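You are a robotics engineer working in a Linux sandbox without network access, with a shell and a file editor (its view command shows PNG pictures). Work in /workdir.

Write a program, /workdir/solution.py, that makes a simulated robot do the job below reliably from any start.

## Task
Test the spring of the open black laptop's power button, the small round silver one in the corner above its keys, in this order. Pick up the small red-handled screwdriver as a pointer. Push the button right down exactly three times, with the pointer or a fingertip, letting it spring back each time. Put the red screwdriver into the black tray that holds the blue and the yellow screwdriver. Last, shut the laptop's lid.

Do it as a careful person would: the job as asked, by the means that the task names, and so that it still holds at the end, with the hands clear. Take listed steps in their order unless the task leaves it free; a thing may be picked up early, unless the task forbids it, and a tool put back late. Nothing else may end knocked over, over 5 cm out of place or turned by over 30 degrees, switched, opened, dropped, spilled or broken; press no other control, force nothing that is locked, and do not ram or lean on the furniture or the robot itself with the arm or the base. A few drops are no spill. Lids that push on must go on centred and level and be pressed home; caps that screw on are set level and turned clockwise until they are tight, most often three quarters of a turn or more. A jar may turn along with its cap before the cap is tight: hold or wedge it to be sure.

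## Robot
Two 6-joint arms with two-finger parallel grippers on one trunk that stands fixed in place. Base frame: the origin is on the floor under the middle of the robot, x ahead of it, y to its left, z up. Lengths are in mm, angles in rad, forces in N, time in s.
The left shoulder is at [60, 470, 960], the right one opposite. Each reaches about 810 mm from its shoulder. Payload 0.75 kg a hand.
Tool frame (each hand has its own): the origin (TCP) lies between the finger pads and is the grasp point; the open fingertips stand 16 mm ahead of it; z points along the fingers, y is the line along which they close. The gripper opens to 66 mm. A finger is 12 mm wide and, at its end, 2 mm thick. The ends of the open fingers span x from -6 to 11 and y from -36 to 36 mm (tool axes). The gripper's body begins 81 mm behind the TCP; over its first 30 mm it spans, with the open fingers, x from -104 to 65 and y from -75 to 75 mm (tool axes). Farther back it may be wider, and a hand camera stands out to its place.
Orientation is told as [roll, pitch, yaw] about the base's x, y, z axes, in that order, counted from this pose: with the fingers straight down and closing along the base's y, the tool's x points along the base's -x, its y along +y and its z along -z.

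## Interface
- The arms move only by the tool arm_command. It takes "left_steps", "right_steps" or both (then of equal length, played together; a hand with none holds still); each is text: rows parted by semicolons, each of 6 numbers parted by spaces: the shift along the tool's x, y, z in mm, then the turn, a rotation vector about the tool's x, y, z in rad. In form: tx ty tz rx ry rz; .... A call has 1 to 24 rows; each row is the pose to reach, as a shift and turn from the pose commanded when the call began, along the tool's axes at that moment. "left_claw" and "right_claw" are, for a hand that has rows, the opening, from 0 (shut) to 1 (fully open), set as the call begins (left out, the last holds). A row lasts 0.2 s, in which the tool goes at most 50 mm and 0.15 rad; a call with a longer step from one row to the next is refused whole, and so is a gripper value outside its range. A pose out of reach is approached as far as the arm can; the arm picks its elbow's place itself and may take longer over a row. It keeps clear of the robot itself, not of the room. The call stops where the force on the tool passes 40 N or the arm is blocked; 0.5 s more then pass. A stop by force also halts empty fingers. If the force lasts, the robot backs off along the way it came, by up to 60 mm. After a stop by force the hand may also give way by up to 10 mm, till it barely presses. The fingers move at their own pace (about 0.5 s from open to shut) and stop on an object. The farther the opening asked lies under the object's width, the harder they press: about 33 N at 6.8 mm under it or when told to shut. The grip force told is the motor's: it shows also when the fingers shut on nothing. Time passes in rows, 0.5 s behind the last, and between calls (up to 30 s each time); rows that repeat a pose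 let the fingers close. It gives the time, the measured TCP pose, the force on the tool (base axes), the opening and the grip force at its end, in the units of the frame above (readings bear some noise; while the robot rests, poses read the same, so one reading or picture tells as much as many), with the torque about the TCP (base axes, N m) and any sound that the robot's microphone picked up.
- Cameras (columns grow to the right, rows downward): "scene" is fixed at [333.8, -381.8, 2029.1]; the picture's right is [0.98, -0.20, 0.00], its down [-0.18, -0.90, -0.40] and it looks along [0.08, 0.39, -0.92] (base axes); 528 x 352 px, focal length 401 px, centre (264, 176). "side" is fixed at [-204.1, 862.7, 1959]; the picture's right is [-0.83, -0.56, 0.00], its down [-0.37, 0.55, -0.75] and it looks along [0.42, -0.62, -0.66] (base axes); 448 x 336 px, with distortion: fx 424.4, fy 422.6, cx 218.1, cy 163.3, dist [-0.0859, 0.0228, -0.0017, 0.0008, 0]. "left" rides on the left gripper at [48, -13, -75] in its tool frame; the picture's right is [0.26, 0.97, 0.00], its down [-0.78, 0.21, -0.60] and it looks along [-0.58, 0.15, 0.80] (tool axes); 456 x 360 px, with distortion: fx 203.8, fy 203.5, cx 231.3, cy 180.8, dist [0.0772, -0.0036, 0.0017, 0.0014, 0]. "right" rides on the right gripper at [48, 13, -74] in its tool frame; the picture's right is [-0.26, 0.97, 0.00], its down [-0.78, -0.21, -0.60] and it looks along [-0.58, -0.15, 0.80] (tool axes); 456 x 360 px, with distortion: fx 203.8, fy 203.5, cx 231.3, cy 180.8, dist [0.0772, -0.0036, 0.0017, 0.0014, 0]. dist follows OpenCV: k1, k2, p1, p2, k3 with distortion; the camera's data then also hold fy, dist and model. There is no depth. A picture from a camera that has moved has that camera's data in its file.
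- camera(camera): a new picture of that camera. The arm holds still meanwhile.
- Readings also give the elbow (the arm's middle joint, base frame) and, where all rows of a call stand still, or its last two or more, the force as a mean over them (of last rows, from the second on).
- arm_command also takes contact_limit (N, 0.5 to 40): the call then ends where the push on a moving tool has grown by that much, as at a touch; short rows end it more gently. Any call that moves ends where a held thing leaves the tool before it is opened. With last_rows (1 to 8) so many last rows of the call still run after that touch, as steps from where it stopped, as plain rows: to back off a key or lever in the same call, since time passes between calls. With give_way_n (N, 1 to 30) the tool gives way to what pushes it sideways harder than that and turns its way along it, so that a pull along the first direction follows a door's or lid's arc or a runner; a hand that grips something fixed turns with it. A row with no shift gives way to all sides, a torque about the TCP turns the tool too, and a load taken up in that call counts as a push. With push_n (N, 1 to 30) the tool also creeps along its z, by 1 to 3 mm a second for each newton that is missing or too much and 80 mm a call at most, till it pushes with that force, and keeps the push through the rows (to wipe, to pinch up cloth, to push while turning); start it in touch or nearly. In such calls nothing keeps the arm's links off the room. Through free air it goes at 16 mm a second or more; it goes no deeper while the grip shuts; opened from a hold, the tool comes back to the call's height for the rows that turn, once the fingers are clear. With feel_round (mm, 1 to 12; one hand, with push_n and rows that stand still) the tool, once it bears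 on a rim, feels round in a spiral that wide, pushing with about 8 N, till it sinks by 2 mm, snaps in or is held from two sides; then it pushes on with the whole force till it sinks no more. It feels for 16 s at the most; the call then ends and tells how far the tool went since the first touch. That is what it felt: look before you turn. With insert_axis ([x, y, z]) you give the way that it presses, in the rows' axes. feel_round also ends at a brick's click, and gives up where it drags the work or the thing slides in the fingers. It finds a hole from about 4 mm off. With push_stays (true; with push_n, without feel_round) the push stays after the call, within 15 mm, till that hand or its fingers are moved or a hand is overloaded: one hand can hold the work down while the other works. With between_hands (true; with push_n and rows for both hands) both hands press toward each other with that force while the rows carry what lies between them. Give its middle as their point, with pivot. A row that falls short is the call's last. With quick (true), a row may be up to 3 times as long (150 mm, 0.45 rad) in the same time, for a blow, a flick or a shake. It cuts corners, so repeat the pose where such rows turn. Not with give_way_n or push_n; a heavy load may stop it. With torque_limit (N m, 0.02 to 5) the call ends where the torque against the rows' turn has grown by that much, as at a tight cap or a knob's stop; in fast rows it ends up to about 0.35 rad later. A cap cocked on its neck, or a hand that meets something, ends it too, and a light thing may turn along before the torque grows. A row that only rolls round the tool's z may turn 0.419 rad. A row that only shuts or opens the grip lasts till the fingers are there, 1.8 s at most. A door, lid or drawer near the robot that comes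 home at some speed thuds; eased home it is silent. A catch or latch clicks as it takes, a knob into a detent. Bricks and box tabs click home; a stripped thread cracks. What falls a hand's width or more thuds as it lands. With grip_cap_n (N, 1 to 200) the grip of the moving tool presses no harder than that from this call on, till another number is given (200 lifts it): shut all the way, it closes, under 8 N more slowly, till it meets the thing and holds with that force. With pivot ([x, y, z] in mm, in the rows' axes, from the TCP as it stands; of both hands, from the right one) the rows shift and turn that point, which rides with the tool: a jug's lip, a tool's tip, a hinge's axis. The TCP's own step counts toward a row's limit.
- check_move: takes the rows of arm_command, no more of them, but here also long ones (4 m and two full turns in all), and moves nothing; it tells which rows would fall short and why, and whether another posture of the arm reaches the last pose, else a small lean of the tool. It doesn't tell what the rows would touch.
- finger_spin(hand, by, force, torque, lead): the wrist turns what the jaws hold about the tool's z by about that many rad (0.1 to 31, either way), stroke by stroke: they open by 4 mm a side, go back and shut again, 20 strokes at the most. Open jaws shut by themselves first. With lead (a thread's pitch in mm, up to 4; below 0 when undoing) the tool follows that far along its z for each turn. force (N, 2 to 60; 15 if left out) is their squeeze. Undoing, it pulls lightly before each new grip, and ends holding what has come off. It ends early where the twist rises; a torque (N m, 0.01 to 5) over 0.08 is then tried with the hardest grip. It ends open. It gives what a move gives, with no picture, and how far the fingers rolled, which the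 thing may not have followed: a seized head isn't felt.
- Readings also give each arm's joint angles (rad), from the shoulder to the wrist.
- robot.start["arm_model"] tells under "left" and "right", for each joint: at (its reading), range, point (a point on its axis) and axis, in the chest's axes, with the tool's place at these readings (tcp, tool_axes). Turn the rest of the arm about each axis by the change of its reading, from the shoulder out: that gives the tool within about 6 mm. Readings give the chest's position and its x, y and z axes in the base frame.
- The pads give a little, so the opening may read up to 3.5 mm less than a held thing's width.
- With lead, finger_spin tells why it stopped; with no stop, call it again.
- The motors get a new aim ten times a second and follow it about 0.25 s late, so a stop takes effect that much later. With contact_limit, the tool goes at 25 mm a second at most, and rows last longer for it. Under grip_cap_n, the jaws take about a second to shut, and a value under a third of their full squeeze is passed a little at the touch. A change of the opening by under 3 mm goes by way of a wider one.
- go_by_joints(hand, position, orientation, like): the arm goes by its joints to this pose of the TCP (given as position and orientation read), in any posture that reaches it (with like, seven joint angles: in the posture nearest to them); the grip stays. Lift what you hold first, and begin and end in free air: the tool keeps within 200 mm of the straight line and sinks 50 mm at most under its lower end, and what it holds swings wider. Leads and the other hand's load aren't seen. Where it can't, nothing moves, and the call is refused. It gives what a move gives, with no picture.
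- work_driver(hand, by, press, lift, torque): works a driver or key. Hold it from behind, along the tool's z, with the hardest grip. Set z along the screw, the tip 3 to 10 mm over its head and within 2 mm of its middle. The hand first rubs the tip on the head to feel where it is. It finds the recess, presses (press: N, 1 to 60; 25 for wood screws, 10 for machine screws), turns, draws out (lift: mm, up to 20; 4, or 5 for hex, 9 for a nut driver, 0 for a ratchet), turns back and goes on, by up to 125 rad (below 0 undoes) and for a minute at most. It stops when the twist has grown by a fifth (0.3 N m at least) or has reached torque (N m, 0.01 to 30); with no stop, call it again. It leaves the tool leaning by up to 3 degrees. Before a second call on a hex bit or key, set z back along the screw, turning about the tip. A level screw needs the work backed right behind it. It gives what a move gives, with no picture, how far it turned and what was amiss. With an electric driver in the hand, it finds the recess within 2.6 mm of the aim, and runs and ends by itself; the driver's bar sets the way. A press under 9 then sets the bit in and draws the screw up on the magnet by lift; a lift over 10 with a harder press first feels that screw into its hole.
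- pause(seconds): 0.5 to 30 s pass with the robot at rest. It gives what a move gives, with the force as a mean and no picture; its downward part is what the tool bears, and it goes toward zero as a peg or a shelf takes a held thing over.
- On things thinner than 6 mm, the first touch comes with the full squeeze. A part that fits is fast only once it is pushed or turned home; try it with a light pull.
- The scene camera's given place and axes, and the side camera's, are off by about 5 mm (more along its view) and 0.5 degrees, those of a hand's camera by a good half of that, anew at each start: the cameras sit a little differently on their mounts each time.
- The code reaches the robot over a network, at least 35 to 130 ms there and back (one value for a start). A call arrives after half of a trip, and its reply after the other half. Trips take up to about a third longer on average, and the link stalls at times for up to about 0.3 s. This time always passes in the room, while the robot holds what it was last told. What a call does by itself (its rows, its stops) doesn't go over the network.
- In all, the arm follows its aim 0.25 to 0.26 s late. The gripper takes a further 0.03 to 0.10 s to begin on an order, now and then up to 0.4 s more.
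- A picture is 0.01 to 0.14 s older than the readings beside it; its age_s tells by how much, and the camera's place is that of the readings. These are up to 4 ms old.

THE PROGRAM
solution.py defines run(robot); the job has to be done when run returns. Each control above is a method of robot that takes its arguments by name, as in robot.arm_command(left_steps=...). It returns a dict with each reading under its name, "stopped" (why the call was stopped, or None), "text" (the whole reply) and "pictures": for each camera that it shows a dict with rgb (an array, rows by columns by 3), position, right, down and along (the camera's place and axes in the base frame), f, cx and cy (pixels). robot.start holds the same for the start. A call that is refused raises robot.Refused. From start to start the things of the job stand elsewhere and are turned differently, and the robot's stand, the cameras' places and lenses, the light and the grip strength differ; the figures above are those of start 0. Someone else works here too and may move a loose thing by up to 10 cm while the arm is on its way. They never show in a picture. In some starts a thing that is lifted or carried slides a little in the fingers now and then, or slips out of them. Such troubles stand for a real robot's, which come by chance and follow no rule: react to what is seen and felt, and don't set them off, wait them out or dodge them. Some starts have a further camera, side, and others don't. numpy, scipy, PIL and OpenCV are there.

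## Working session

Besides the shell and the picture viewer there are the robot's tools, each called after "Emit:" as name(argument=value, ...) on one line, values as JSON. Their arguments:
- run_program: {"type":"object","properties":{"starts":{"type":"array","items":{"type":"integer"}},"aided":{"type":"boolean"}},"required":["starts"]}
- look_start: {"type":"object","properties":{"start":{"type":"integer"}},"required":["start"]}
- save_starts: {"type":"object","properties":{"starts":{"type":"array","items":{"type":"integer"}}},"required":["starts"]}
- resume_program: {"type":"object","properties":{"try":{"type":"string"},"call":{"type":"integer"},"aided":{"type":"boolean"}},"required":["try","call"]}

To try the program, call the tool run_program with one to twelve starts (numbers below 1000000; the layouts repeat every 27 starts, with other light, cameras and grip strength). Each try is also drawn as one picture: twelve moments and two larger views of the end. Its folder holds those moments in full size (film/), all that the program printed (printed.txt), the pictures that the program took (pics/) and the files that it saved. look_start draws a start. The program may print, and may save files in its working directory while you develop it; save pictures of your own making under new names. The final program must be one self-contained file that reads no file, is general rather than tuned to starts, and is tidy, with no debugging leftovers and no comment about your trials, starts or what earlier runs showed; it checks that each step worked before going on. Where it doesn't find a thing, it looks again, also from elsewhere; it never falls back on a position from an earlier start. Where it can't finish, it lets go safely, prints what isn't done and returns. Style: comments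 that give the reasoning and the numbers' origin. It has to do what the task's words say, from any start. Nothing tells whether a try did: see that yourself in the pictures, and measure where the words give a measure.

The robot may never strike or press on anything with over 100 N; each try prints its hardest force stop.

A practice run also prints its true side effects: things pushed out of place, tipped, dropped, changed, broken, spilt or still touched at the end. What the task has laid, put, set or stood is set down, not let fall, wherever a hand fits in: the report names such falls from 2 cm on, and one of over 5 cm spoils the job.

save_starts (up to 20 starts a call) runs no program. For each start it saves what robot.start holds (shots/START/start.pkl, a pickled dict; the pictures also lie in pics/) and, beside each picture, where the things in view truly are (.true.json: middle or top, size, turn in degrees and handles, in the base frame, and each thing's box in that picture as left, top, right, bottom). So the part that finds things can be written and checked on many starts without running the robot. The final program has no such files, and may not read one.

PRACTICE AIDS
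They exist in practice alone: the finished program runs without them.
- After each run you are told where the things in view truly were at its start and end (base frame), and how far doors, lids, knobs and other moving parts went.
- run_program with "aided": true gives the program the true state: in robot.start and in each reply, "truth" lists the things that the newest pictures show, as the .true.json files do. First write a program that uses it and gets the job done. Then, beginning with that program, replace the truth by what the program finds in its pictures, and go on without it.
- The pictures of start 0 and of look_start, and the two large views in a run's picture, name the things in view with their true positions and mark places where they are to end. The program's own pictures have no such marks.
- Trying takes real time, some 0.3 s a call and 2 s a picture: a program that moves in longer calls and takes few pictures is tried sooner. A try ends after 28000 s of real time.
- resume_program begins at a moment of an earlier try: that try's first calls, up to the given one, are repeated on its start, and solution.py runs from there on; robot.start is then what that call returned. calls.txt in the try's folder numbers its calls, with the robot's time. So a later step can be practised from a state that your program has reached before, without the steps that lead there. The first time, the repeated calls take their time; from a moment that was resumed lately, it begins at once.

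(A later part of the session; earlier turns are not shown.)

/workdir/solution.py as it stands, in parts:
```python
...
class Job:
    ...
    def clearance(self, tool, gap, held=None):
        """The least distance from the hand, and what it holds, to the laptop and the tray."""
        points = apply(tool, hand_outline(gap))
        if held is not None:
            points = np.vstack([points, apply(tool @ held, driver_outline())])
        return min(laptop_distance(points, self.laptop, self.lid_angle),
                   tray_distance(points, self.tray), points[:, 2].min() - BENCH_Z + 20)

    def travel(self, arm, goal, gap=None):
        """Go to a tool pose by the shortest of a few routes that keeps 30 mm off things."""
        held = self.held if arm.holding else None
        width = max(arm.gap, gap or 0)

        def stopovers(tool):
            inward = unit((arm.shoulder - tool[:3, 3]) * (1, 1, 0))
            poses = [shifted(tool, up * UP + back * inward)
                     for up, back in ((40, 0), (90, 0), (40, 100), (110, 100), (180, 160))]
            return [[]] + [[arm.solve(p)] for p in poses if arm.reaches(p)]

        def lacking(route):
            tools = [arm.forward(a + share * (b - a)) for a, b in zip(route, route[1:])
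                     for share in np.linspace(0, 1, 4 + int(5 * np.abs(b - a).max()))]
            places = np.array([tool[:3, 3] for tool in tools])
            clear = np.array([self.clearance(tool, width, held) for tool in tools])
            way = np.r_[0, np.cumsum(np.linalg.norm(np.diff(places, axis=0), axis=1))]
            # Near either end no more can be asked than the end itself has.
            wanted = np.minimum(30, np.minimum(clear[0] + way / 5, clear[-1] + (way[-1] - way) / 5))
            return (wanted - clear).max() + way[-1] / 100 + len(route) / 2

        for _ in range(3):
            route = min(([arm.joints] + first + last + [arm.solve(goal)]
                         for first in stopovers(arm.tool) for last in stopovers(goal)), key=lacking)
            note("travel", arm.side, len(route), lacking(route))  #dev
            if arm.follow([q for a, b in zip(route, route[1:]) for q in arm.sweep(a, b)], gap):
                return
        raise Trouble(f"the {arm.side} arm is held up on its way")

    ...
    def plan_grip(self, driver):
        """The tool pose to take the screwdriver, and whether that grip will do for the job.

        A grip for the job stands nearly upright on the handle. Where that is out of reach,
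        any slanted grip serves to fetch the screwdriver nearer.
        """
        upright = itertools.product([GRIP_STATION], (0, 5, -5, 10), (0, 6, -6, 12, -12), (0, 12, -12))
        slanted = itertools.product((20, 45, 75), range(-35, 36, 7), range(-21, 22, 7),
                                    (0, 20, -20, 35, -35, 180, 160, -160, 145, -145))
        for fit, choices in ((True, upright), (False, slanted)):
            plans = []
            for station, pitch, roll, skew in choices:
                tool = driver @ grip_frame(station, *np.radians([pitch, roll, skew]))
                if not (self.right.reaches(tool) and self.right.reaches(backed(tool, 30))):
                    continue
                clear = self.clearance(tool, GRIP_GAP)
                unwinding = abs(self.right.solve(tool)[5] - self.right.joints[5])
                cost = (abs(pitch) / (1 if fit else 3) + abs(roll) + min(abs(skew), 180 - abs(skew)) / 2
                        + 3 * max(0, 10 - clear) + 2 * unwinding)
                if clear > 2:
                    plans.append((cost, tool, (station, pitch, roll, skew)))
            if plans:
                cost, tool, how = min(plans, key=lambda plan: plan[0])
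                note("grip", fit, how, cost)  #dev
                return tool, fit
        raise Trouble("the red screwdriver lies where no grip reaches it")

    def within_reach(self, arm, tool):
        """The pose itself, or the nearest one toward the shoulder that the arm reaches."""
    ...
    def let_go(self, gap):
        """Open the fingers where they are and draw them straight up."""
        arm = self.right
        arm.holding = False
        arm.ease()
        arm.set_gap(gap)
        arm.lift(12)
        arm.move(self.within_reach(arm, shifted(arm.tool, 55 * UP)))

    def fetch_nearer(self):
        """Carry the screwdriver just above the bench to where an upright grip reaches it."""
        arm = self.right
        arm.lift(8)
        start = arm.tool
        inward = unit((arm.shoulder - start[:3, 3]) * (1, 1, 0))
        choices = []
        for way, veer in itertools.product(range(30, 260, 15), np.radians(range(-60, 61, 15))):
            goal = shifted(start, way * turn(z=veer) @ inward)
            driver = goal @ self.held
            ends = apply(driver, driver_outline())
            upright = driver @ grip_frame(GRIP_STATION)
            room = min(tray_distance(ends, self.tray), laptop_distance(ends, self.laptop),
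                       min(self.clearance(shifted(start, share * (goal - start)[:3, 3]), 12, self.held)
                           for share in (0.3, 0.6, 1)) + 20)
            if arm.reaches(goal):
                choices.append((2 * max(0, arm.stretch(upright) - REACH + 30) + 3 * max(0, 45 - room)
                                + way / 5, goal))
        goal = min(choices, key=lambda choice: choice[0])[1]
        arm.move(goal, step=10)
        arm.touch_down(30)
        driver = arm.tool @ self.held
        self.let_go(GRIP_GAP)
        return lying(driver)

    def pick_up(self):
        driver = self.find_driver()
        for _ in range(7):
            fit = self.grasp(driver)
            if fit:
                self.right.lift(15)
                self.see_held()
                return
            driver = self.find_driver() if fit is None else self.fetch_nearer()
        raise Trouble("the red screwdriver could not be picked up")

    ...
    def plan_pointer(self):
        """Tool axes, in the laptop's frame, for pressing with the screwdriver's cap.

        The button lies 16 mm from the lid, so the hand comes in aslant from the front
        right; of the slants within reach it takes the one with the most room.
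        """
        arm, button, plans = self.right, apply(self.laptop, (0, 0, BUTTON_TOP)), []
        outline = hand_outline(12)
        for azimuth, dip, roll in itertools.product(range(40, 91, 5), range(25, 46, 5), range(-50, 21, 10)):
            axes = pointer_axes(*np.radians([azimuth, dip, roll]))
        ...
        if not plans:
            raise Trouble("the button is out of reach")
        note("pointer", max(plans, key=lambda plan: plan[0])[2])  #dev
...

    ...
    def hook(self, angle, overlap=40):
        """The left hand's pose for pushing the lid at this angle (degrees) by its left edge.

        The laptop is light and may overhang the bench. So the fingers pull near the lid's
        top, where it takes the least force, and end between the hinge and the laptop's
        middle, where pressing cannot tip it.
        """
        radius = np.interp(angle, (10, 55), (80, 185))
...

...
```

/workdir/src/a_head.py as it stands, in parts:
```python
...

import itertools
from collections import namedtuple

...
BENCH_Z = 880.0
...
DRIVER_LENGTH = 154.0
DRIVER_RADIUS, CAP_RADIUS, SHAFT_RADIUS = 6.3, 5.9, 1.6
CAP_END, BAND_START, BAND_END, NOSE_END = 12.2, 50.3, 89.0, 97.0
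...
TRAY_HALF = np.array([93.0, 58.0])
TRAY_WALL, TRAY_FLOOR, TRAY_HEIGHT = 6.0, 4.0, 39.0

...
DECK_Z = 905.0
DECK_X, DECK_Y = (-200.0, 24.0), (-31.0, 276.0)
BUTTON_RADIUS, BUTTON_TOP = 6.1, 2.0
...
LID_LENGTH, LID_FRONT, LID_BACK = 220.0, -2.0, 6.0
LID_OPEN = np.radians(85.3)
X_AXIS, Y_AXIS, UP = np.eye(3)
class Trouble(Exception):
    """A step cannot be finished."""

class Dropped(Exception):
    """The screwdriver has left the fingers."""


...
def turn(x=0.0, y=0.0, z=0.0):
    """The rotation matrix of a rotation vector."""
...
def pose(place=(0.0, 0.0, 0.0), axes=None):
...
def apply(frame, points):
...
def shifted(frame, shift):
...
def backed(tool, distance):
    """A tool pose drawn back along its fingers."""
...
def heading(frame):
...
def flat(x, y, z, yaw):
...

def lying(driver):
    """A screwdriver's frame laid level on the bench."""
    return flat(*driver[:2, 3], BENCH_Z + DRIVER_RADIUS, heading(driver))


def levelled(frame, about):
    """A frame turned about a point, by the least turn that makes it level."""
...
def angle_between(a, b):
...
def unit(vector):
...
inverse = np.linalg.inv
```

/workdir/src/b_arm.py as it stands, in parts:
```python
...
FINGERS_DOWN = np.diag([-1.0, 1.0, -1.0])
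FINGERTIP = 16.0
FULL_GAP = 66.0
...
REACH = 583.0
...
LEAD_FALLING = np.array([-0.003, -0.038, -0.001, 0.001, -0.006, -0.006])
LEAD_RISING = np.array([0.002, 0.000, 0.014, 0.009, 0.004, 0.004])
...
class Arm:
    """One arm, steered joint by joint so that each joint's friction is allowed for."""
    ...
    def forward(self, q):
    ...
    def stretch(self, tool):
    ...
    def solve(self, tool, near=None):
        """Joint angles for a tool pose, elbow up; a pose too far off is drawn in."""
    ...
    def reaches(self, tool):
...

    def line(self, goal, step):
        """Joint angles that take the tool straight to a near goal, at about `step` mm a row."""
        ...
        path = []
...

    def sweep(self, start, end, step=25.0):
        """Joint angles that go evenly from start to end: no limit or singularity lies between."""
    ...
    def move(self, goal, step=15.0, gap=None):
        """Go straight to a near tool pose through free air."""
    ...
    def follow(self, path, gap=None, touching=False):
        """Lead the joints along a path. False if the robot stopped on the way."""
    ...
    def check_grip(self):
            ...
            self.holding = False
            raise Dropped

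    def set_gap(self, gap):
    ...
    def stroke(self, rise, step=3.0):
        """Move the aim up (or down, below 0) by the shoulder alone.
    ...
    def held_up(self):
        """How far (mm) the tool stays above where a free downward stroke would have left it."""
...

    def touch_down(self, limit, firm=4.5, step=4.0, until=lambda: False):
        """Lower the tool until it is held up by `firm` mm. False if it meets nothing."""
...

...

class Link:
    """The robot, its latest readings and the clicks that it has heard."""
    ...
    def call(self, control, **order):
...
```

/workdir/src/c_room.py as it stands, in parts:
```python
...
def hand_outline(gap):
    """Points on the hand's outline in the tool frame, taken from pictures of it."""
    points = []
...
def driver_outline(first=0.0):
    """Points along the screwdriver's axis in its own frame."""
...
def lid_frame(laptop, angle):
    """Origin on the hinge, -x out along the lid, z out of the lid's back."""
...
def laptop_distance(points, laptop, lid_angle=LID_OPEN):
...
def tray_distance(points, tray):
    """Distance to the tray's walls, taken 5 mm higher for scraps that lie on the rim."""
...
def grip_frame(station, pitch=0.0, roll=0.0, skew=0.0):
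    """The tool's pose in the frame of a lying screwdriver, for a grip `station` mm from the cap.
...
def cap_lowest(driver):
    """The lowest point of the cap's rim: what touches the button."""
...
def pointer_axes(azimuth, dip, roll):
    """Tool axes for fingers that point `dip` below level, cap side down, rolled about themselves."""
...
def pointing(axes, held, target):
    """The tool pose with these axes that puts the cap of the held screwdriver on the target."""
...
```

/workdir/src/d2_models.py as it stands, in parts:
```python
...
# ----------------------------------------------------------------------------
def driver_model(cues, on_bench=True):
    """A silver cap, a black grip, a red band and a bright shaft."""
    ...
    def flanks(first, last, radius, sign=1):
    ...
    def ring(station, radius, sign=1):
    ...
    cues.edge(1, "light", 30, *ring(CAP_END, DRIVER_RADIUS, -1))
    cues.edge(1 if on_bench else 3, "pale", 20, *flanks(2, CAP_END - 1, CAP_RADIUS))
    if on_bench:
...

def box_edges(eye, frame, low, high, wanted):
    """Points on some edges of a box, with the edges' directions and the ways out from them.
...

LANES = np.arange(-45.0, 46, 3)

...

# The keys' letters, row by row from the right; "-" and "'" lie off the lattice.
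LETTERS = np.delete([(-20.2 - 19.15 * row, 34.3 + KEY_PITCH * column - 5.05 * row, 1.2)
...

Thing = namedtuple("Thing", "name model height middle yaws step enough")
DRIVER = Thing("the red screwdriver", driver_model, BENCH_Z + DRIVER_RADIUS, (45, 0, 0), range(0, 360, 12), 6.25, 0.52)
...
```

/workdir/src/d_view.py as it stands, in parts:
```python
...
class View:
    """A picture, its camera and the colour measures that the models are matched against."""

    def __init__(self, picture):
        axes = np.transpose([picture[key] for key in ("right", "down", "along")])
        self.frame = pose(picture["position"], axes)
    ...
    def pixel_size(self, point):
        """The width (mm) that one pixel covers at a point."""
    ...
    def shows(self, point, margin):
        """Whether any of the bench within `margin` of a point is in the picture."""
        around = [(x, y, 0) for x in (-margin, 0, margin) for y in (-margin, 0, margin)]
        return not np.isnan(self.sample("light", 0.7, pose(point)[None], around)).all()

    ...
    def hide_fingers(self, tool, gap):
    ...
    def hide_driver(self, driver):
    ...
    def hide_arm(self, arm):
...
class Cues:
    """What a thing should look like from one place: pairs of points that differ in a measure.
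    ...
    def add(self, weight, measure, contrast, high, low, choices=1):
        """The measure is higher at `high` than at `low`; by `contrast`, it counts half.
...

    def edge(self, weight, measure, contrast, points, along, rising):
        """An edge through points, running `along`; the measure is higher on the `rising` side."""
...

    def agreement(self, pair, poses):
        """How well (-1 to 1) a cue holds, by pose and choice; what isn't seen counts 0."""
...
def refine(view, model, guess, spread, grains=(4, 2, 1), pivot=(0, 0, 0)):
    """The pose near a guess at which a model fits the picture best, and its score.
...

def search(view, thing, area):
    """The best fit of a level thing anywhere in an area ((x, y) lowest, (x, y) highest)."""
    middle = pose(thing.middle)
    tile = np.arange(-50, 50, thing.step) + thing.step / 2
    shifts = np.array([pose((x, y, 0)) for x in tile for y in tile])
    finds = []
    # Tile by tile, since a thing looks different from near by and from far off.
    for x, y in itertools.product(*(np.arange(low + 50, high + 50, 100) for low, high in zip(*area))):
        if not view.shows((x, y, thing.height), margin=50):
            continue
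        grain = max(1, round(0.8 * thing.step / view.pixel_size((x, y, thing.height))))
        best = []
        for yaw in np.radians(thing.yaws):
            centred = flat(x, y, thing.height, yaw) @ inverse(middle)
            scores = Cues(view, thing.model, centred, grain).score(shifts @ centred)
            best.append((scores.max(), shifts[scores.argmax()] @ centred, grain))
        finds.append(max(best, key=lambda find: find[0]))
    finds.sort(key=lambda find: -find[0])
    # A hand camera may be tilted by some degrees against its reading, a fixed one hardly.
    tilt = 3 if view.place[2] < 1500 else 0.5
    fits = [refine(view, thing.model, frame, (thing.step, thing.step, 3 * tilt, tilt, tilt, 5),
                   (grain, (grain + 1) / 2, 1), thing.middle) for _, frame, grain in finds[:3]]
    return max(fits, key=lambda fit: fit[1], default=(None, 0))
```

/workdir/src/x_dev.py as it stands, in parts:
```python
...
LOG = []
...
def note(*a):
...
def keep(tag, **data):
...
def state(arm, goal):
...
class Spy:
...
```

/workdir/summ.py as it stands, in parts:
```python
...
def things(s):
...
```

```bash
cd /workdir && cp src/e_job.py dev/e_job_aided.py && python - <<'EOF'
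s=open('src/a_head.py').read()
s=s.replace("TRAY_WALL, TRAY_FLOOR, TRAY_HEIGHT = 6.0, 4.0, 39.0","TRAY_WALL, TRAY_FLOOR, TRAY_HEIGHT = 4.0, 4.0, 39.0")
s=s.replace('''class Dropped(Exception):
    """The screwdriver has left the fingers."""''','''class Slipped(Exception):
    """The screwdriver has left the fingers, or lies in them so that it must be taken anew."""''')
s=s.replace('''def lying(driver):
    """A screwdriver's frame laid level on the bench."""
    return flat(*driver[:2, 3], BENCH_Z + DRIVER_RADIUS, heading(driver))


''','')
s=s.replace("import itertools\n","import contextlib\nimport itertools\n")
open('src/a_head.py','w').write(s)

s=open('src/b_arm.py').read()
s=s.replace("raise Dropped","raise Slipped")
s=s.replace('''    def line(self, goal, step):''','''    def within_reach(self, tool):
        """The pose itself, or the nearest one toward the shoulder that the arm reaches."""
        return shifted(tool, 1.2 * max(0, self.stretch(tool) - REACH) * self.inward(tool))

    def inward(self, tool):
        return unit((self.shoulder - tool[:3, 3]) * (1, 1, 0))

    def line(self, goal, step):''')
old=s[s.index('    def touch_down('):s.index('class Link')]
new='''    def touch_down(self, limit, firm=4.5, step=4.0):
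        """Lower the tool until it is held up by `firm` mm. False if it meets nothing."""
        floor = self.tool[2, 3] - limit
        while self.held_up() < firm:
            # After a lift the aim first has to cross the shoulder's dead band.
            slack = min(self.held_up() + 4, 0)
            if self.tool[2, 3] < floor or not self.stroke(slack - step, step=2.0):
                return False
            note("   stroke", self.tool[2, 3], self.held_up(), self.link.clicks, self.link.reading[self.side + "_force"])  #dev
        return True

    def ease(self):
        """Take the push off what the tool touches; the shoulder's friction keeps it there."""
        self.stroke(max(self.held_up(), 0) + 1)

    def lift(self, height, step=6.0):
        """Take the tool straight up off what it touches, without the dip of an ordinary move."""
        goal = self.tool[2, 3] + height
        slack = self.held_up() + self.lever * (LEAD_RISING[1] - LEAD_FALLING[1])
        self.stroke(height + max(slack, 0), step)
        for _ in range(3):
            if self.tool[2, 3] < goal - 4:
                self.stroke(goal - self.tool[2, 3] + 1)


'''
s=s.replace(old,new)
open('src/b_arm.py','w').write(s)

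s=open('src/d_view.py').read()
old=s[s.index('def search('):]
new='''def search(view, thing, area):
    """The best fit of a level thing anywhere in an area ((x, y) lowest, (x, y) highest)."""
    # A hand camera may be tilted by some degrees against its reading, so that things seem
    # to lie higher or lower than they do. A fixed one is off by half a degree.
    tilt, rises = (3, (-18, 0, 18)) if view.on_hand else (0.5, (0,))
    tile = np.arange(-50, 50, thing.step) + thing.step / 2
    shifts = np.array([pose((x, y, z)) for x in tile for y in tile for z in rises])
    finds = []
    # Tile by tile, since a thing looks different from near by and from far off.
    for x, y in itertools.product(*(np.arange(low + 50, high, 100) for low, high in zip(*area))):
        if not view.shows((x, y, thing.height), margin=50):
            continue
        grain = max(1, round(0.8 * thing.step / view.pixel_size((x, y, thing.height))))
        best = []
        for yaw in np.radians(thing.yaws):
            centred = flat(x, y, thing.height, yaw) @ inverse(pose(thing.middle))
            scores = Cues(view, thing.model, centred, grain).score(shifts @ centred)
            best.append((scores.max(), shifts[scores.argmax()] @ centred, grain))
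        finds.append(max(best, key=lambda find: find[0]))
    finds.sort(key=lambda find: -find[0])
    fits = [refine(view, thing.model, frame, (thing.step, thing.step, 3 * tilt, tilt, tilt, 5),
                   (grain, (grain + 1) / 2, 1), thing.middle) for _, frame, grain in finds[:4]]
    return max(fits, key=lambda fit: fit[1], default=(None, 0))


def around(frame, thing):
    """The area that holds a thing even if it has been moved by 10 cm."""
    middle = apply(frame, thing.middle)[:2]
    return middle - 150, middle + 150
'''
s=s.replace(old,new)
s=s.replace('''    def __init__(self, picture):
        axes''','''    def __init__(self, picture, on_hand=False):
        self.on_hand = on_hand
        axes''')
s=s.replace("around = [(x, y, 0) for x in (-margin, 0, margin) for y in (-margin, 0, margin)]","spots = [(x, y, 0) for x in (-margin, 0, margin) for y in (-margin, 0, margin)]").replace("pose(point)[None], around)","pose(point)[None], spots)")
old=s[s.index('    def edge(self'):s.index('    def agreement(')]
new='''    def edge(self, weight, measure, contrast, points, along, rising, choices=1):
        """An edge through points, running `along`; the measure is higher on the `rising` side."""
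        rays = points - self.eye
        across = unit(np.cross(along, rays))
        across *= np.sign(np.sum(across * rising, axis=1, keepdims=True))
        across *= self.step * np.linalg.norm(rays, axis=1, keepdims=True)
        self.add(weight, measure, contrast, points + across, points - across, choices)

'''
s=s.replace(old,new)
open('src/d_view.py','w').write(s)

s=open('src/d2_models.py').read()
old=s[s.index('    cues.edge(1 if on_bench'):s.index('def box_edges')]
new='''    cues.edge(3 if held else 1, "pale", 20, *flanks(2, CAP_END - 1, CAP_RADIUS))
    grip = flanks(CAP_END + 3, BAND_START - 3, DRIVER_RADIUS, -1)
    shaft = flanks(NOSE_END + 6, DRIVER_LENGTH - 10, SHAFT_RADIUS)
    if held:
        cues.edge(1, "pale", 20, *shaft)
        cues.edge(1, "pale", 20, *ring(DRIVER_LENGTH - 2, 0.3, -1))
    else:
        # On wood the black grip stands out, on black the shaft.
        cues.edge(2, "light", 30, np.vstack([grip[0], shaft[0]]), X_AXIS, np.vstack([grip[2], shaft[2]]), 2)


def held_model(cues):
    driver_model(cues, held=True)


'''
s=s.replace(old,new).replace("def driver_model(cues, on_bench=True):","def driver_model(cues, held=False):")
s=s.replace('''# The keys' letters''','''def free_lane(view, tray):
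    """Where across the tray the fingers have the most room between its walls and contents."""
    cues = Cues(view, bands_model, tray, 2)
    taken = [LANES[cues.agreement(pair, tray[None]).argmax()] for pair in cues.pairs]
    # The fingers widen upward: at the rim's height they need 12 mm more than at the floor.
    room = [np.abs(LANES - lane) - DRIVER_RADIUS for lane in taken]
    room.append(TRAY_HALF[1] - TRAY_WALL - 12 - np.abs(LANES))
    note("lanes", taken)  #dev
    return LANES[np.min(room, axis=0).argmax()]


# The keys' letters''')
s=s.replace("LANES = np.arange(-45.0, 46, 3)","LANES = np.arange(-45.0, 46, 3)")
old=s[s.index('Thing = namedtuple'):]
new='''# model, enough: what is searched for, and the score that tells it from look-alikes.
# detail, plain: the same for a close look, in which much of the thing may be hidden.
# middle, height, yaws, step: the point that is searched for, and the search's lattice.
Thing = namedtuple("Thing", "name model enough detail plain middle height yaws step")
DRIVER = Thing("the red screwdriver", driver_model, 0.52, driver_model, 0.4,
               (45, 0, 0), BENCH_Z + DRIVER_RADIUS, range(0, 360, 12), 6.25)
TRAY = Thing("the tray", tray_model, 0.48, walls_model, 0.16,
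             (0, 0, 0), BENCH_Z, range(-90, 90, 10), 10)
LAPTOP = Thing("the laptop", laptop_model, 0.4, keys_model, 0.22,
               (-50, 123, 0), DECK_Z, range(-39, 40, 3), 5)
# The part of the bench that the right arm can work on, and spots to look at in a search.
WORK_AREA = (300, -700), (800, 400)
LOOKOUTS = [(x, y, BENCH_Z) for x, y in ((470, -250), (450, 50), (500, -500), (650, -300))]
'''
s=s.replace(old,new)
open('src/d2_models.py','w').write(s)
EOF
cat > src/e_job.py <<'EOF'


# ----------------------------------------------------------------------------
# The job
# ----------------------------------------------------------------------------
# The grip lies on the black part of the handle: near enough to the cap for a stiff
# pointer, far enough for the hand to clear the deck.
GRIP_STATION = 35.0
GRIP_GAP, RELEASE_GAP = 30.0, 20.0
# The hand camera's place, and the middle of what it sees past shut fingers (tool frame).
CAMERA, SIGHT = np.array([48.0, 13.0, -74.0]), unit([-0.25, -0.1, 1.0])
PRESSES = 3


class Job:
    def __init__(self, robot):
        self.link = Link(robot)
        self.right, self.left = Arm(self.link, "right"), Arm(self.link, "left")
        self.fixed_cameras = [name for name in ("scene", "side") if name in robot.start["pictures"]]
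        self.laptop = self.tray = None
        self.lid_angle = LID_OPEN
        # The screwdriver's frame in the tool frame, and where it was picked up.
        self.held = self.taken_from = None
        self.presses, self.stowed, self.shut = 0, False, False

    # -- getting about --------------------------------------------------------
    def clearance(self, tool, gap, held=None):
        """The least distance from the hand, and what it holds, to the laptop and the tray."""
        points = apply(tool, hand_outline(gap))
        if held is not None:
            points = np.vstack([points, apply(tool @ held, driver_outline())])
        if self.laptop is None:
            return points[:, 2].min() - DECK_Z - LID_LENGTH
        return min(laptop_distance(points, self.laptop, self.lid_angle),
                   np.inf if self.tray is None else tray_distance(points, self.tray),
                   points[:, 2].min() - BENCH_Z + 20)

    def travel(self, arm, goal, gap=None):
        """Go to a tool pose by the shortest of a few routes that keeps 30 mm off things."""
        held = self.held if arm.holding else None
        width = max(arm.gap, gap or 0)

        def stopovers(tool):
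            poses = [shifted(tool, up * UP + back * arm.inward(tool))
                     for up, back in ((40, 0), (90, 0), (40, 100), (110, 100), (180, 160))]
            return [[]] + [[arm.solve(p)] for p in poses if arm.reaches(p)]

        def lacking(route):
            tools = [arm.forward(a + share * (b - a)) for a, b in zip(route, route[1:])
                     for share in np.linspace(0, 1, 4 + int(5 * np.abs(b - a).max()))]
            places = np.array([tool[:3, 3] for tool in tools])
            clear = np.array([self.clearance(tool, width, held) for tool in tools])
            way = np.r_[0, np.cumsum(np.linalg.norm(np.diff(places, axis=0), axis=1))]
            # Near either end no more can be asked than the end itself has.
            wanted = np.minimum(30, np.minimum(clear[0] + way / 5, clear[-1] + (way[-1] - way) / 5))
            return (wanted - clear).max() + way[-1] / 100 + len(route) / 2

        for _ in range(3):
            route = min(([arm.joints] + first + last + [arm.solve(goal)]
                         for first in stopovers(arm.tool) for last in stopovers(goal)), key=lacking)
            note("travel", arm.side, len(route), lacking(route), goal[:3, 3])  #dev
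            if arm.follow([q for a, b in zip(route, route[1:]) for q in arm.sweep(a, b)], gap):
                return
        raise Trouble(f"the {arm.side} arm is held up on its way")

    def draw_back(self, arm, distance=60):
        """Take the hand off what it is working on, back along its fingers."""
        arm.lift(8)
        arm.move(arm.within_reach(backed(arm.tool, distance)))

    def park(self, arm):
        self.travel(arm, pose(arm.shoulder + (250, 0, 150), FINGERS_DOWN))

    # -- seeing ---------------------------------------------------------------
    def picture(self, camera):
        reply = self.link.call("camera", camera=camera)
        return View(reply["pictures"][camera], on_hand=camera not in self.fixed_cameras)

    def overviews(self):
        """New pictures from the fixed cameras, without the arms."""
        views = [self.picture(camera) for camera in self.fixed_cameras]
        for view, arm in itertools.product(views, (self.left, self.right)):
            view.hide_arm(arm)
        return views

    def look(self):
        """A new picture from the right hand, without the fingers and what they hold."""
        arm, view = self.right, self.picture("right")
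        if arm.holding:
            self.see_held(view)
            view.hide_driver(arm.tool @ self.held)
        view.hide_fingers(arm.tool, arm.gap)
        return view

    def see_held(self, view):
        """Measure how the screwdriver lies in the fingers; it can slide and swing in them."""
        tool = self.right.tool
        for slide, swing in ((5, 4), (15, 20)):
            frame, score = refine(view, held_model, tool @ self.held, (slide, 2, 3, 0.01, swing, 2),
                                  pivot=apply(inverse(self.held), (0, 0, 5)))
            keep("held", held=self.held, tool=tool, gap=self.right.gap, found=frame, score=score)  #dev
            note("   held", score, apply(inverse(tool), frame[:3, 3]), 57.3 * (inverse(tool) @ frame)[1:3, 0])  #dev
            if score > 0.4:
                self.held = inverse(tool) @ frame
                return
        raise Slipped

    def look_at(self, point):
        """A picture of a point from the right hand, from the nearest place that has room."""
        arm = self.right
        gap, held = (None, self.held) if arm.holding else (FULL_GAP, None)
        bearing = np.arctan2(point[1] - arm.shoulder[1], point[0] - arm.shoulder[0])
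        for distance, dip, veer in itertools.product((300, 380, 460, 560), (75, 60, 45), (0, -25, 25)):
            axes = pointer_axes(bearing + np.radians(veer), np.radians(dip), 0)
            tool = pose(point - axes @ (CAMERA + distance * SIGHT), axes)
            if arm.reaches(tool) and self.clearance(tool, gap or arm.gap, held) > 45:
                note("look_at", point, distance, dip, veer)  #dev
                self.travel(arm, tool, gap)
                break
        return self.look()

    def find(self, thing, last_seen=None):
        """Where a thing is. Failing the fixed cameras, the right hand looks round for it."""
        def attempts():
            if last_seen is None:
                yield self.overviews(), WORK_AREA
            else:
                yield self.overviews(), around(last_seen, thing)
                yield [self.look_at(apply(last_seen, thing.middle))], around(last_seen, thing)
            for point in LOOKOUTS:
                view = self.look_at(np.array(point))
                # The arm itself may have been in the fixed cameras' way.
                yield self.overviews(), WORK_AREA
                yield [view], WORK_AREA

        for views, area in attempts():
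            frame, score = max((search(view, thing, area) for view in views), key=lambda fit: fit[1])
            note("find", thing.name, score, frame is not None and frame[:3, 3], frame is not None and 57.3 * heading(frame))  #dev
            keep("find", thing=thing.name, found=frame, score=score)  #dev
            if score > thing.enough:
                middle = apply(frame, thing.middle)
                frame = levelled(frame, self.right.tool[:3, 3] if views[0].on_hand else middle)
                return flat(*frame[:2, 3], thing.height, heading(frame))
        raise Trouble(f"{thing.name} is nowhere to be seen")

    def locate(self, view, thing, guess, spread):
        """A thing's frame as the right hand sees it close by, or None if it isn't there.

        The hand is turned by some degrees against its reading, so the frame seems turned
        about the hand by as much. Its pose relative to the fingers is right all the same.
        """
        frame, score = refine(view, thing.detail, guess, (spread, spread, 5, 3, 3, 3),
                              pivot=apply(inverse(guess), self.right.tool[:3, 3]))
        keep("locate", thing=thing.name, guess=guess, found=frame, score=score, spread=spread, tool=self.right.tool, gap=self.right.gap, held=self.held if self.right.holding else None)  #dev
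        note("   locate", thing.name, score, frame[:3, 3], 57.3 * Rotation.from_matrix(frame[:3, :3]).as_rotvec())  #dev
        return frame if score > thing.plain else None

    def home_in(self, stages, plan, see):
        """Approach by stages, looking anew at each: the hand's errors shrink with the distance.

        stages: (distance, tolerance) in mm. plan(distance) gives the tool pose for a stage.
        see(view, spread) updates what the plan rests on, and is False if the thing is gone.
        """
        arm = self.right

        def off(goal):
            # Measured at both ends of the handle; the height matters least.
            ends = [(35, 0, 0), (-40, 0, 0)]
            return np.linalg.norm((apply(goal, ends) - apply(arm.tool, ends)) * (1, 1, 0.4), axis=1).max()

        for distance, tolerance in stages:
            goal = arm.within_reach(plan(distance))
            for _ in range(6):
                gap = None if arm.holding else FULL_GAP if distance > 60 else GRIP_GAP
                if off(goal) > 80 or np.abs(arm.solve(goal) - arm.joints).max() > 0.5:
                    self.travel(arm, goal, gap)
                elif off(goal) > tolerance or goal[2, 3] < arm.tool[2, 3] - 10:
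                    arm.move(goal, step=10, gap=gap)
                note("homing", distance, state(arm, goal))  #dev
                if not see(self.look(), 4 + 0.08 * distance):
                    return False
                goal = arm.within_reach(plan(distance))
                note("   off", off(goal))  #dev
                if off(goal) <= tolerance:
                    break
            else:
                return False
        return True

    # -- picking up and laying down -------------------------------------------
    def plan_grip(self, driver):
        """The tool pose to take the screwdriver, and whether that grip will do for the job.

        A grip for the job stands nearly upright on the handle. Where that is out of reach,
        any slanted grip serves to fetch the screwdriver nearer.
        """
        arm = self.right
        upright = itertools.product([GRIP_STATION], (0, 5, -5, 10), (0, 6, -6, 12, -12), (0, 12, -12))
        slanted = itertools.product((20, 45, 75), range(-35, 36, 7), range(-21, 22, 7),
                                    (0, 20, -20, 35, -35, 180, 160, -160, 145, -145))
        for fit, choices in ((True, upright), (False, slanted)):
            plans = []
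            for station, pitch, roll, skew in choices:
                tool = driver @ grip_frame(station, *np.radians([pitch, roll, skew]))
                if not (arm.reaches(tool) and arm.reaches(backed(tool, 30))):
                    continue
                # Raised a little, for what the screwdriver lies on is no obstacle.
                clear = self.clearance(shifted(tool, 6 * UP), GRIP_GAP)
                # Of like grips the one nearest to the hand's present attitude wins.
                cost = (abs(pitch) / (1 if fit else 3) + abs(roll) + min(abs(skew), 180 - abs(skew)) / 2
                        + 3 * max(0, 10 - clear) + 10 * angle_between(tool, arm.tool))
                if clear > 2:
                    plans.append((cost, tool))
                    plans[-1] += ((station, pitch, roll, skew, clear),)  #dev
            if plans:
                note("   grip", fit, min(plans, key=lambda plan: plan[0])[2])  #dev
                return min(plans, key=lambda plan: plan[0])[1], fit
        raise Trouble("the red screwdriver lies where no grip reaches it")

    def grasp(self):
        """Home in on the screwdriver and shut the fingers on it. Whether the grip is for the job."""
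        arm = self.right

        def see(view, spread):
            hand = arm.tool[:3, 3]
            if tray_distance([hand], self.tray) < 150:
                tray = self.locate(view, TRAY, self.tray, spread)
                self.tray = self.tray if tray is None else levelled(tray, hand)
            driver = self.locate(view, DRIVER, self.taken_from, spread)
            if driver is not None:
                self.taken_from = levelled(driver, hand)
            return driver is not None

        if not self.home_in(((100, 25), (30, 9), (12, 4)),
                            lambda distance: backed(self.plan_grip(self.taken_from)[0], distance), see):
            self.draw_back(arm)
            return False
        tool, fit = self.plan_grip(self.taken_from)
        arm.move(backed(tool, 5), step=5)
        arm.touch_down(25)
        arm.ease()
        note("down", state(arm, tool))  #dev
        arm.set_gap(0)
        note("shut", state(arm, tool))  #dev
        if not 9 < arm.gap < 15:
            self.let_go(GRIP_GAP)
            return False
        # The shutting fingers have squared the screwdriver up between their pads.
        x, _, z = apply(inverse(arm.tool), self.taken_from[:3, 3])
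        along = unit(self.taken_from[:3, 0] @ arm.tool[:3, :3] * (1, 0, 1))
        self.held = pose((x, 0, z), np.column_stack([along, Y_AXIS, np.cross(along, Y_AXIS)]))
        arm.holding = True
        return fit

    def let_go(self, gap):
        """Open the fingers where they are and draw them straight up."""
        arm = self.right
        arm.holding = False
        arm.ease()
        arm.set_gap(gap)
        arm.lift(12)
        arm.move(arm.within_reach(shifted(arm.tool, 55 * UP)))

    def fetch_nearer(self):
        """Carry the screwdriver just above the bench to where an upright grip reaches it."""
        arm = self.right
        arm.lift(8)
        start, choices = arm.tool, []
        for way, veer in itertools.product(range(30, 260, 15), np.radians(range(-60, 61, 15))):
            shift = way * turn(z=veer) @ arm.inward(start)
            driver = shifted(start @ self.held, shift)
            ends = apply(driver, driver_outline())
            room = min(tray_distance(ends, self.tray), laptop_distance(ends, self.laptop),
                       *(self.clearance(shifted(start, share * shift), arm.gap, self.held) + 20
                         for share in (0.3, 0.6, 1)))
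            short = arm.stretch(shifted(self.taken_from, shift) @ grip_frame(GRIP_STATION)) - REACH
            if arm.reaches(shifted(start, shift)):
                choices.append((2 * max(0, short + 30) + 3 * max(0, 45 - room) + way / 5, shift))
        if not choices:
            raise Trouble("the red screwdriver cannot be fetched nearer")
        shift = min(choices, key=lambda choice: choice[0])[1]
        arm.move(shifted(start, shift), step=10)
        arm.touch_down(30)
        self.taken_from = shifted(self.taken_from, shift)
        self.let_go(GRIP_GAP)

    def pick_up(self):
        arm = self.right
        for _ in range(8):
            self.taken_from = self.find(DRIVER, self.taken_from)
            if laptop_distance(apply(self.taken_from, [DRIVER.middle]), self.laptop) < 0:
                self.taken_from = shifted(self.taken_from, (DECK_Z - BENCH_Z) * UP)
            if self.grasp():
                arm.lift(15)
                self.look()
                return
            if arm.holding:
                self.fetch_nearer()
        raise Trouble("the red screwdriver could not be picked up")

    def plan_laying(self, place):
        """The tool pose that lays the screwdriver down along a place's x, its middle on the origin.

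        It may point either way, and lies as level and is held as upright as the reach allows.
        """
        arm, half, plans = self.right, DRIVER_LENGTH / 2, []
        for yaw, pitch, roll in itertools.product((0, 180), range(-20, 21, 4), range(-20, 21, 10)):
            a, b, c = np.radians([yaw, pitch, roll])
            lain = pose((0, 0, half * abs(np.sin(b))), turn(z=a) @ turn(y=b) @ turn(x=c))
            tool = place @ lain @ pose((-half, 0, 0)) @ inverse(self.held)
            if arm.reaches(tool) and arm.reaches(shifted(tool, 55 * UP)):
                clear = self.clearance(shifted(tool, 6 * UP), RELEASE_GAP)
                cost = 3 * abs(pitch) + abs(roll) + 3 * max(0, 12 - clear) + 10 * angle_between(tool, arm.tool)
                plans.append((cost, tool))
                plans[-1] += ((yaw, pitch, roll, clear),)  #dev
        if not plans:
            raise Trouble("the place for the red screwdriver is out of reach")
        note("   laying", min(plans, key=lambda plan: plan[0])[2])  #dev
        return min(plans, key=lambda plan: plan[0])[1]

    def lay_down(self, tool):
        """From just above this tool pose, lower the screwdriver till it bears, and let go."""
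        arm = self.right
        arm.move(shifted(tool, 7 * UP), step=5)
        arm.touch_down(30)
        note("down", state(arm, tool))  #dev
        self.taken_from = arm.tool @ self.held
        self.let_go(RELEASE_GAP)

    def put_back(self):
        """Lay the screwdriver down where it was picked up."""
        tool = self.plan_laying(self.taken_from @ pose((DRIVER_LENGTH / 2, 0, 0)))
        self.travel(self.right, shifted(tool, 55 * UP))
        self.lay_down(tool)

    # -- the button -----------------------------------------------------------
    def plan_pointer(self, laptop):
        """Tool axes, in the laptop's frame, for pressing with the screwdriver's cap.

        The button lies 16 mm from the lid, so the hand comes in aslant from the front
        right; of the slants within reach it takes the one with the most room.
        """
        arm, plans = self.right, []
        for azimuth, dip, roll in itertools.product(range(40, 91, 5), range(25, 46, 5), range(-50, 21, 10)):
            axes = pointer_axes(*np.radians([azimuth, dip, roll]))
            tool = pointing(laptop[:3, :3] @ axes, self.held, apply(laptop, BUTTON_TOP * UP))
            if all(map(arm.reaches, (shifted(tool, 15 * UP), shifted(tool, -15 * UP),
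                                     backed(shifted(tool, 10 * UP), 110)))):
                lean = np.degrees(np.arccos((tool @ self.held)[2, 0]))
                # The steeper the fingers, the better the camera sees the deck.
                plans.append((2 * min(self.pointer_room(tool, laptop), 13) - 0.2 * lean + 0.15 * dip, axes))
                plans[-1] += ((azimuth, dip, roll, self.pointer_room(tool, laptop)),)  #dev
        if not plans:
            raise Trouble("the button is out of reach")
        note("pointer", max(plans, key=lambda plan: plan[0])[2])  #dev
        return max(plans, key=lambda plan: plan[0])[1]

    def pointer_room(self, tool, laptop):
        """The clearance of all but the screwdriver's cap."""
        hand = apply(tool, hand_outline(self.right.gap))
        shaft = apply(tool @ self.held, driver_outline(25))
        return min(laptop_distance(hand, laptop), tray_distance(hand, self.tray),
                   laptop_distance(shaft, laptop) - 5)

    def press(self, height):
        """One stroke on the button from `height` mm above it. Whether it clicked.

        The button bottoms out with the aim 4 to 6 mm beyond it; from 9 mm on the
        screwdriver would swing in the fingers.
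        """
        arm, before = self.right, self.link.clicks
        arm.stroke(arm.held_up() - height - 4, step=6)
        note("   stroke", arm.tool[:3, 3], arm.held_up(), self.link.clicks)  #dev
        for _ in range(4):
            if self.link.clicks == before and arm.held_up() < 7:
                arm.stroke(-4, step=5)
                note("   stroke", arm.tool[:3, 3], arm.held_up(), self.link.clicks)  #dev
        if arm.held_up() < 5:
            arm.stroke(arm.held_up() - 6)
            note("   top up", arm.tool[:3, 3], arm.held_up(), self.link.clicks)  #dev
        return self.link.clicks > before

    def work_button(self):
        """Bring the cap over the button and press till the count is full, or it is lost from sight."""
        arm, seen = self.right, self.laptop
        axes = self.plan_pointer(seen)
        # Under load the cap skids on by a millimetre or two, so it starts short of the middle.
        aim = np.array([-1.0, -1.2])

        def plan(distance):
            # Right over the button the hand only shifts, it no longer turns.
            attitude = seen[:3, :3] @ axes if distance else arm.tool[:3, :3]
            target = apply(seen, (*aim, BUTTON_TOP + 10 - distance / 8))
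            return backed(pointing(attitude, self.held, target), distance)

        def see(view, spread):
            nonlocal seen
            laptop = self.locate(view, LAPTOP, seen, spread)
            if laptop is not None:
                seen, self.laptop = laptop, levelled(laptop, arm.tool[:3, 3])
                note("   cap", cap())  #dev
            return laptop is not None

        def cap():
            return apply(inverse(seen), cap_lowest(arm.tool @ self.held)) - BUTTON_TOP * UP

        if not self.home_in([(110, 30)], plan, see):
            return
        axes = self.plan_pointer(seen)
        stages = [(90, 15), (50, 9), (20, 5), (0, 2.5)]
        for _ in range(PRESSES + 3):
            if self.presses >= PRESSES or not self.home_in(stages, plan, see):
                return
            stages = stages[-1:]
            if self.pointer_room(shifted(arm.tool, -cap()[2] * UP), seen) < 2:
                raise Slipped
            before = self.link.clicks
            try:
                if not self.press(cap()[2]) and see(self.look(), 4):
                    aim -= np.clip(0.7 * cap()[:2], -4, 4)
                note("pressed", self.link.clicks, cap())  #dev
                # Left slowly, the button chatters and is pressed again.
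                arm.lift(12, step=60)
                note("lifted", self.link.clicks, cap())  #dev
            finally:
                self.presses += self.link.clicks - before

    def test_button(self):
        for _ in range(4):
            self.laptop = self.find(LAPTOP, self.laptop)
            self.work_button()
            self.draw_back(self.right, 100)
            if self.presses >= PRESSES:
                return
        raise Trouble("the button does not click")

    # -- the tray -------------------------------------------------------------
    def inspect_tray(self):
        """A picture of the whole tray from the right hand, and the tray's frame in it."""
        for _ in range(3):
            view = self.look_at(apply(self.tray, TRAY.middle))
            tray, score = search(view, TRAY, around(self.tray, TRAY))
            note("inspect", score, tray is not None and tray[:3, 3])  #dev
            keep("inspect", found=tray, score=score)  #dev
            if score > 0.8 * TRAY.enough:
                self.tray = levelled(tray, self.right.tool[:3, 3])
                return view, tray
            self.tray = self.find(TRAY, self.tray)
        raise Trouble("the hand's camera does not show the tray")

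    def stow(self):
        """Lay the screwdriver into the tray's free lane."""
        arm = self.right

        def plan(height):
            place = self.tray @ pose((0, lane, TRAY_FLOOR + DRIVER_RADIUS))
            return shifted(self.plan_laying(place), height * UP)

        def see(view, spread):
            tray = self.locate(view, TRAY, self.tray, spread)
            if tray is not None:
                self.tray = levelled(tray, arm.tool[:3, 3])
            return tray is not None

        for _ in range(3):
            lane = free_lane(*self.inspect_tray())
            # At 55 mm the screwdriver is still above the rim; it has 12 mm to spare at each end.
            if self.home_in(((100, 20), (55, 6), (20, 6)), plan, see):
                self.lay_down(plan(0))
                return
            self.draw_back(arm)
        raise Trouble("the red screwdriver could not be brought over the tray")

    def lies_in_tray(self):
        """Whether the screwdriver is seen to lie between the tray's walls, below its rim."""
        view, tray = self.inspect_tray()
        driver, score = search(view, DRIVER, around(tray, TRAY))
        keep("stowed", found=driver, score=score, tray=tray)  #dev
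        if score < DRIVER.plain:
            return False
        ends = apply(inverse(tray) @ driver, driver_outline()[[0, -1]])
        note("stowed", score, ends[0], ends[1])  #dev
        return bool(np.all(np.abs(ends[:, :2]) < TRAY_HALF + 5) and np.all(ends[:, 2] < TRAY_HEIGHT - 5))

    # -- the lid --------------------------------------------------------------
    def hook(self, angle, overlap=40):
        """The left hand's pose for pushing the lid at this angle (degrees) by its left edge.

        The laptop is light and may overhang the bench. So the fingers pull near the lid's
        top, where it takes the least force, and end between the hinge and the laptop's
        middle, where pressing cannot tip it.
        """
        radius = np.interp(angle, (10, 55), (80, 185))
        dip = np.radians(np.interp(angle, (10, 80), (50, 25)))
        lid = lid_frame(self.laptop, np.radians(angle))
        tip = apply(lid, (-radius, DECK_Y[1] - overlap, LID_BACK + 4))
        return backed(pose(tip, self.laptop[:3, :3] @ pointer_axes(-np.pi / 2, dip, 0)), FINGERTIP)

    def shut_lid(self):
        """Push the lid down from behind. Whether it then feels and looks shut."""
        arm = self.left
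        self.travel(arm, self.hook(104, -50), gap=0)
        arm.move(self.hook(104))
        note("behind", state(arm, self.hook(104)))  #dev
        # The last degrees go slowly, so that the lid comes home without a thud.
        angles = np.r_[np.arange(103, 16, -1.0), np.arange(16, 5, -0.35)]
        arm.follow([arm.solve(self.hook(angle)) for angle in angles], touching=True)
        bears = arm.touch_down(25, firm=13, step=3)
        note("closed", bears, state(arm, self.hook(0)))  #dev
        down = bears and abs(arm.tool[2, 3] - self.hook(0)[2, 3]) < 14
        self.draw_back(arm, 120)
        self.lid_angle = 0 if down else LID_OPEN
        self.park(arm)
        keys = max(search(view, LAPTOP, around(self.laptop, LAPTOP))[1] for view in self.overviews())
        note("keys", keys)  #dev
        self.lid_angle = 0 if keys < LAPTOP.enough else LID_OPEN
        return down and keys < LAPTOP.enough

    # -- all of it ------------------------------------------------------------
    def run(self):
        self.laptop = self.find(LAPTOP)
        self.tray = self.find(TRAY)
        for _ in range(6):
            try:
                if self.right.holding:
                    self.put_back()
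                self.pick_up()
                if self.presses < PRESSES:
                    self.test_button()
                self.stow()
                self.stowed = self.lies_in_tray()
            except Slipped:
                note("SLIPPED", self.right.holding, self.right.tool[:3, 3])  #dev
                self.draw_back(self.right)
            if self.stowed:
                break
        else:
            raise Trouble("the red screwdriver keeps slipping")
        self.park(self.right)
        self.laptop = self.find(LAPTOP, self.laptop)
        self.shut = any(self.shut_lid() for _ in range(3))

    def withdraw(self, refused):
        """Lay down what is held and take both hands away, as far as that can be done."""
        mishaps = contextlib.suppress(Trouble, Slipped, refused)
        for arm in (self.right, self.left):
            with mishaps:
                self.draw_back(arm)
            with mishaps:
                if arm.holding:
                    self.put_back()
            with mishaps:
                self.park(arm)

    def report(self):
        undone = [what for what, done in (
            (f"{PRESSES} presses of the button ({self.presses} were heard)", self.presses == PRESSES),
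            ("the red screwdriver into the tray", self.stowed),
            ("shutting the lid", self.shut)) if not done]
        print("Not done: " + "; ".join(undone) if undone else "All done.")


def run(robot):
    robot = Spy(robot)  #dev
    job = Job(robot)
    try:
        job.run()
    except (Trouble, Slipped, robot.Refused) as trouble:
        print("Stopped:", trouble)
        job.withdraw(robot.Refused)
    except Exception:  #dev
        traceback.print_exc(file=__import__("sys").stdout)  #dev
    job.report()
    pickle.dump(LOG, open("log.pkl", "wb"))  #dev
EOF
cat > build.sh <<'EOF'
#!/bin/bash
cd /workdir
cat src/a_head.py src/b_arm.py src/c_room.py src/d_view.py src/d2_models.py src/e_job.py > /tmp/all.py
if [ "$1" = final ]; then grep -v '#dev$' /tmp/all.py | cat -s > /tmp/final.py; python - <<'PY'
import re
s=open('/tmp/all.py').read()
s=''.join(l for l in s.splitlines(True) if not l.rstrip().endswith('#dev'))
s=re.sub(r'\n\n\n+(    \S)',r'\n\n\1',s); s=re.sub(r'\n{4,}','\n\n\n',s)
open('/workdir/solution.py','w').write(s.rstrip()+'\n')
PY
else cat /tmp/all.py src/x_dev.py > solution.py; fi
python -m py_compile solution.py && wc -l solution.py
EOF
chmod +x build.sh; ./build.sh; python -m pyflakes solution.py 2>/dev/null | head
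```

```text
1368 solution.py
```

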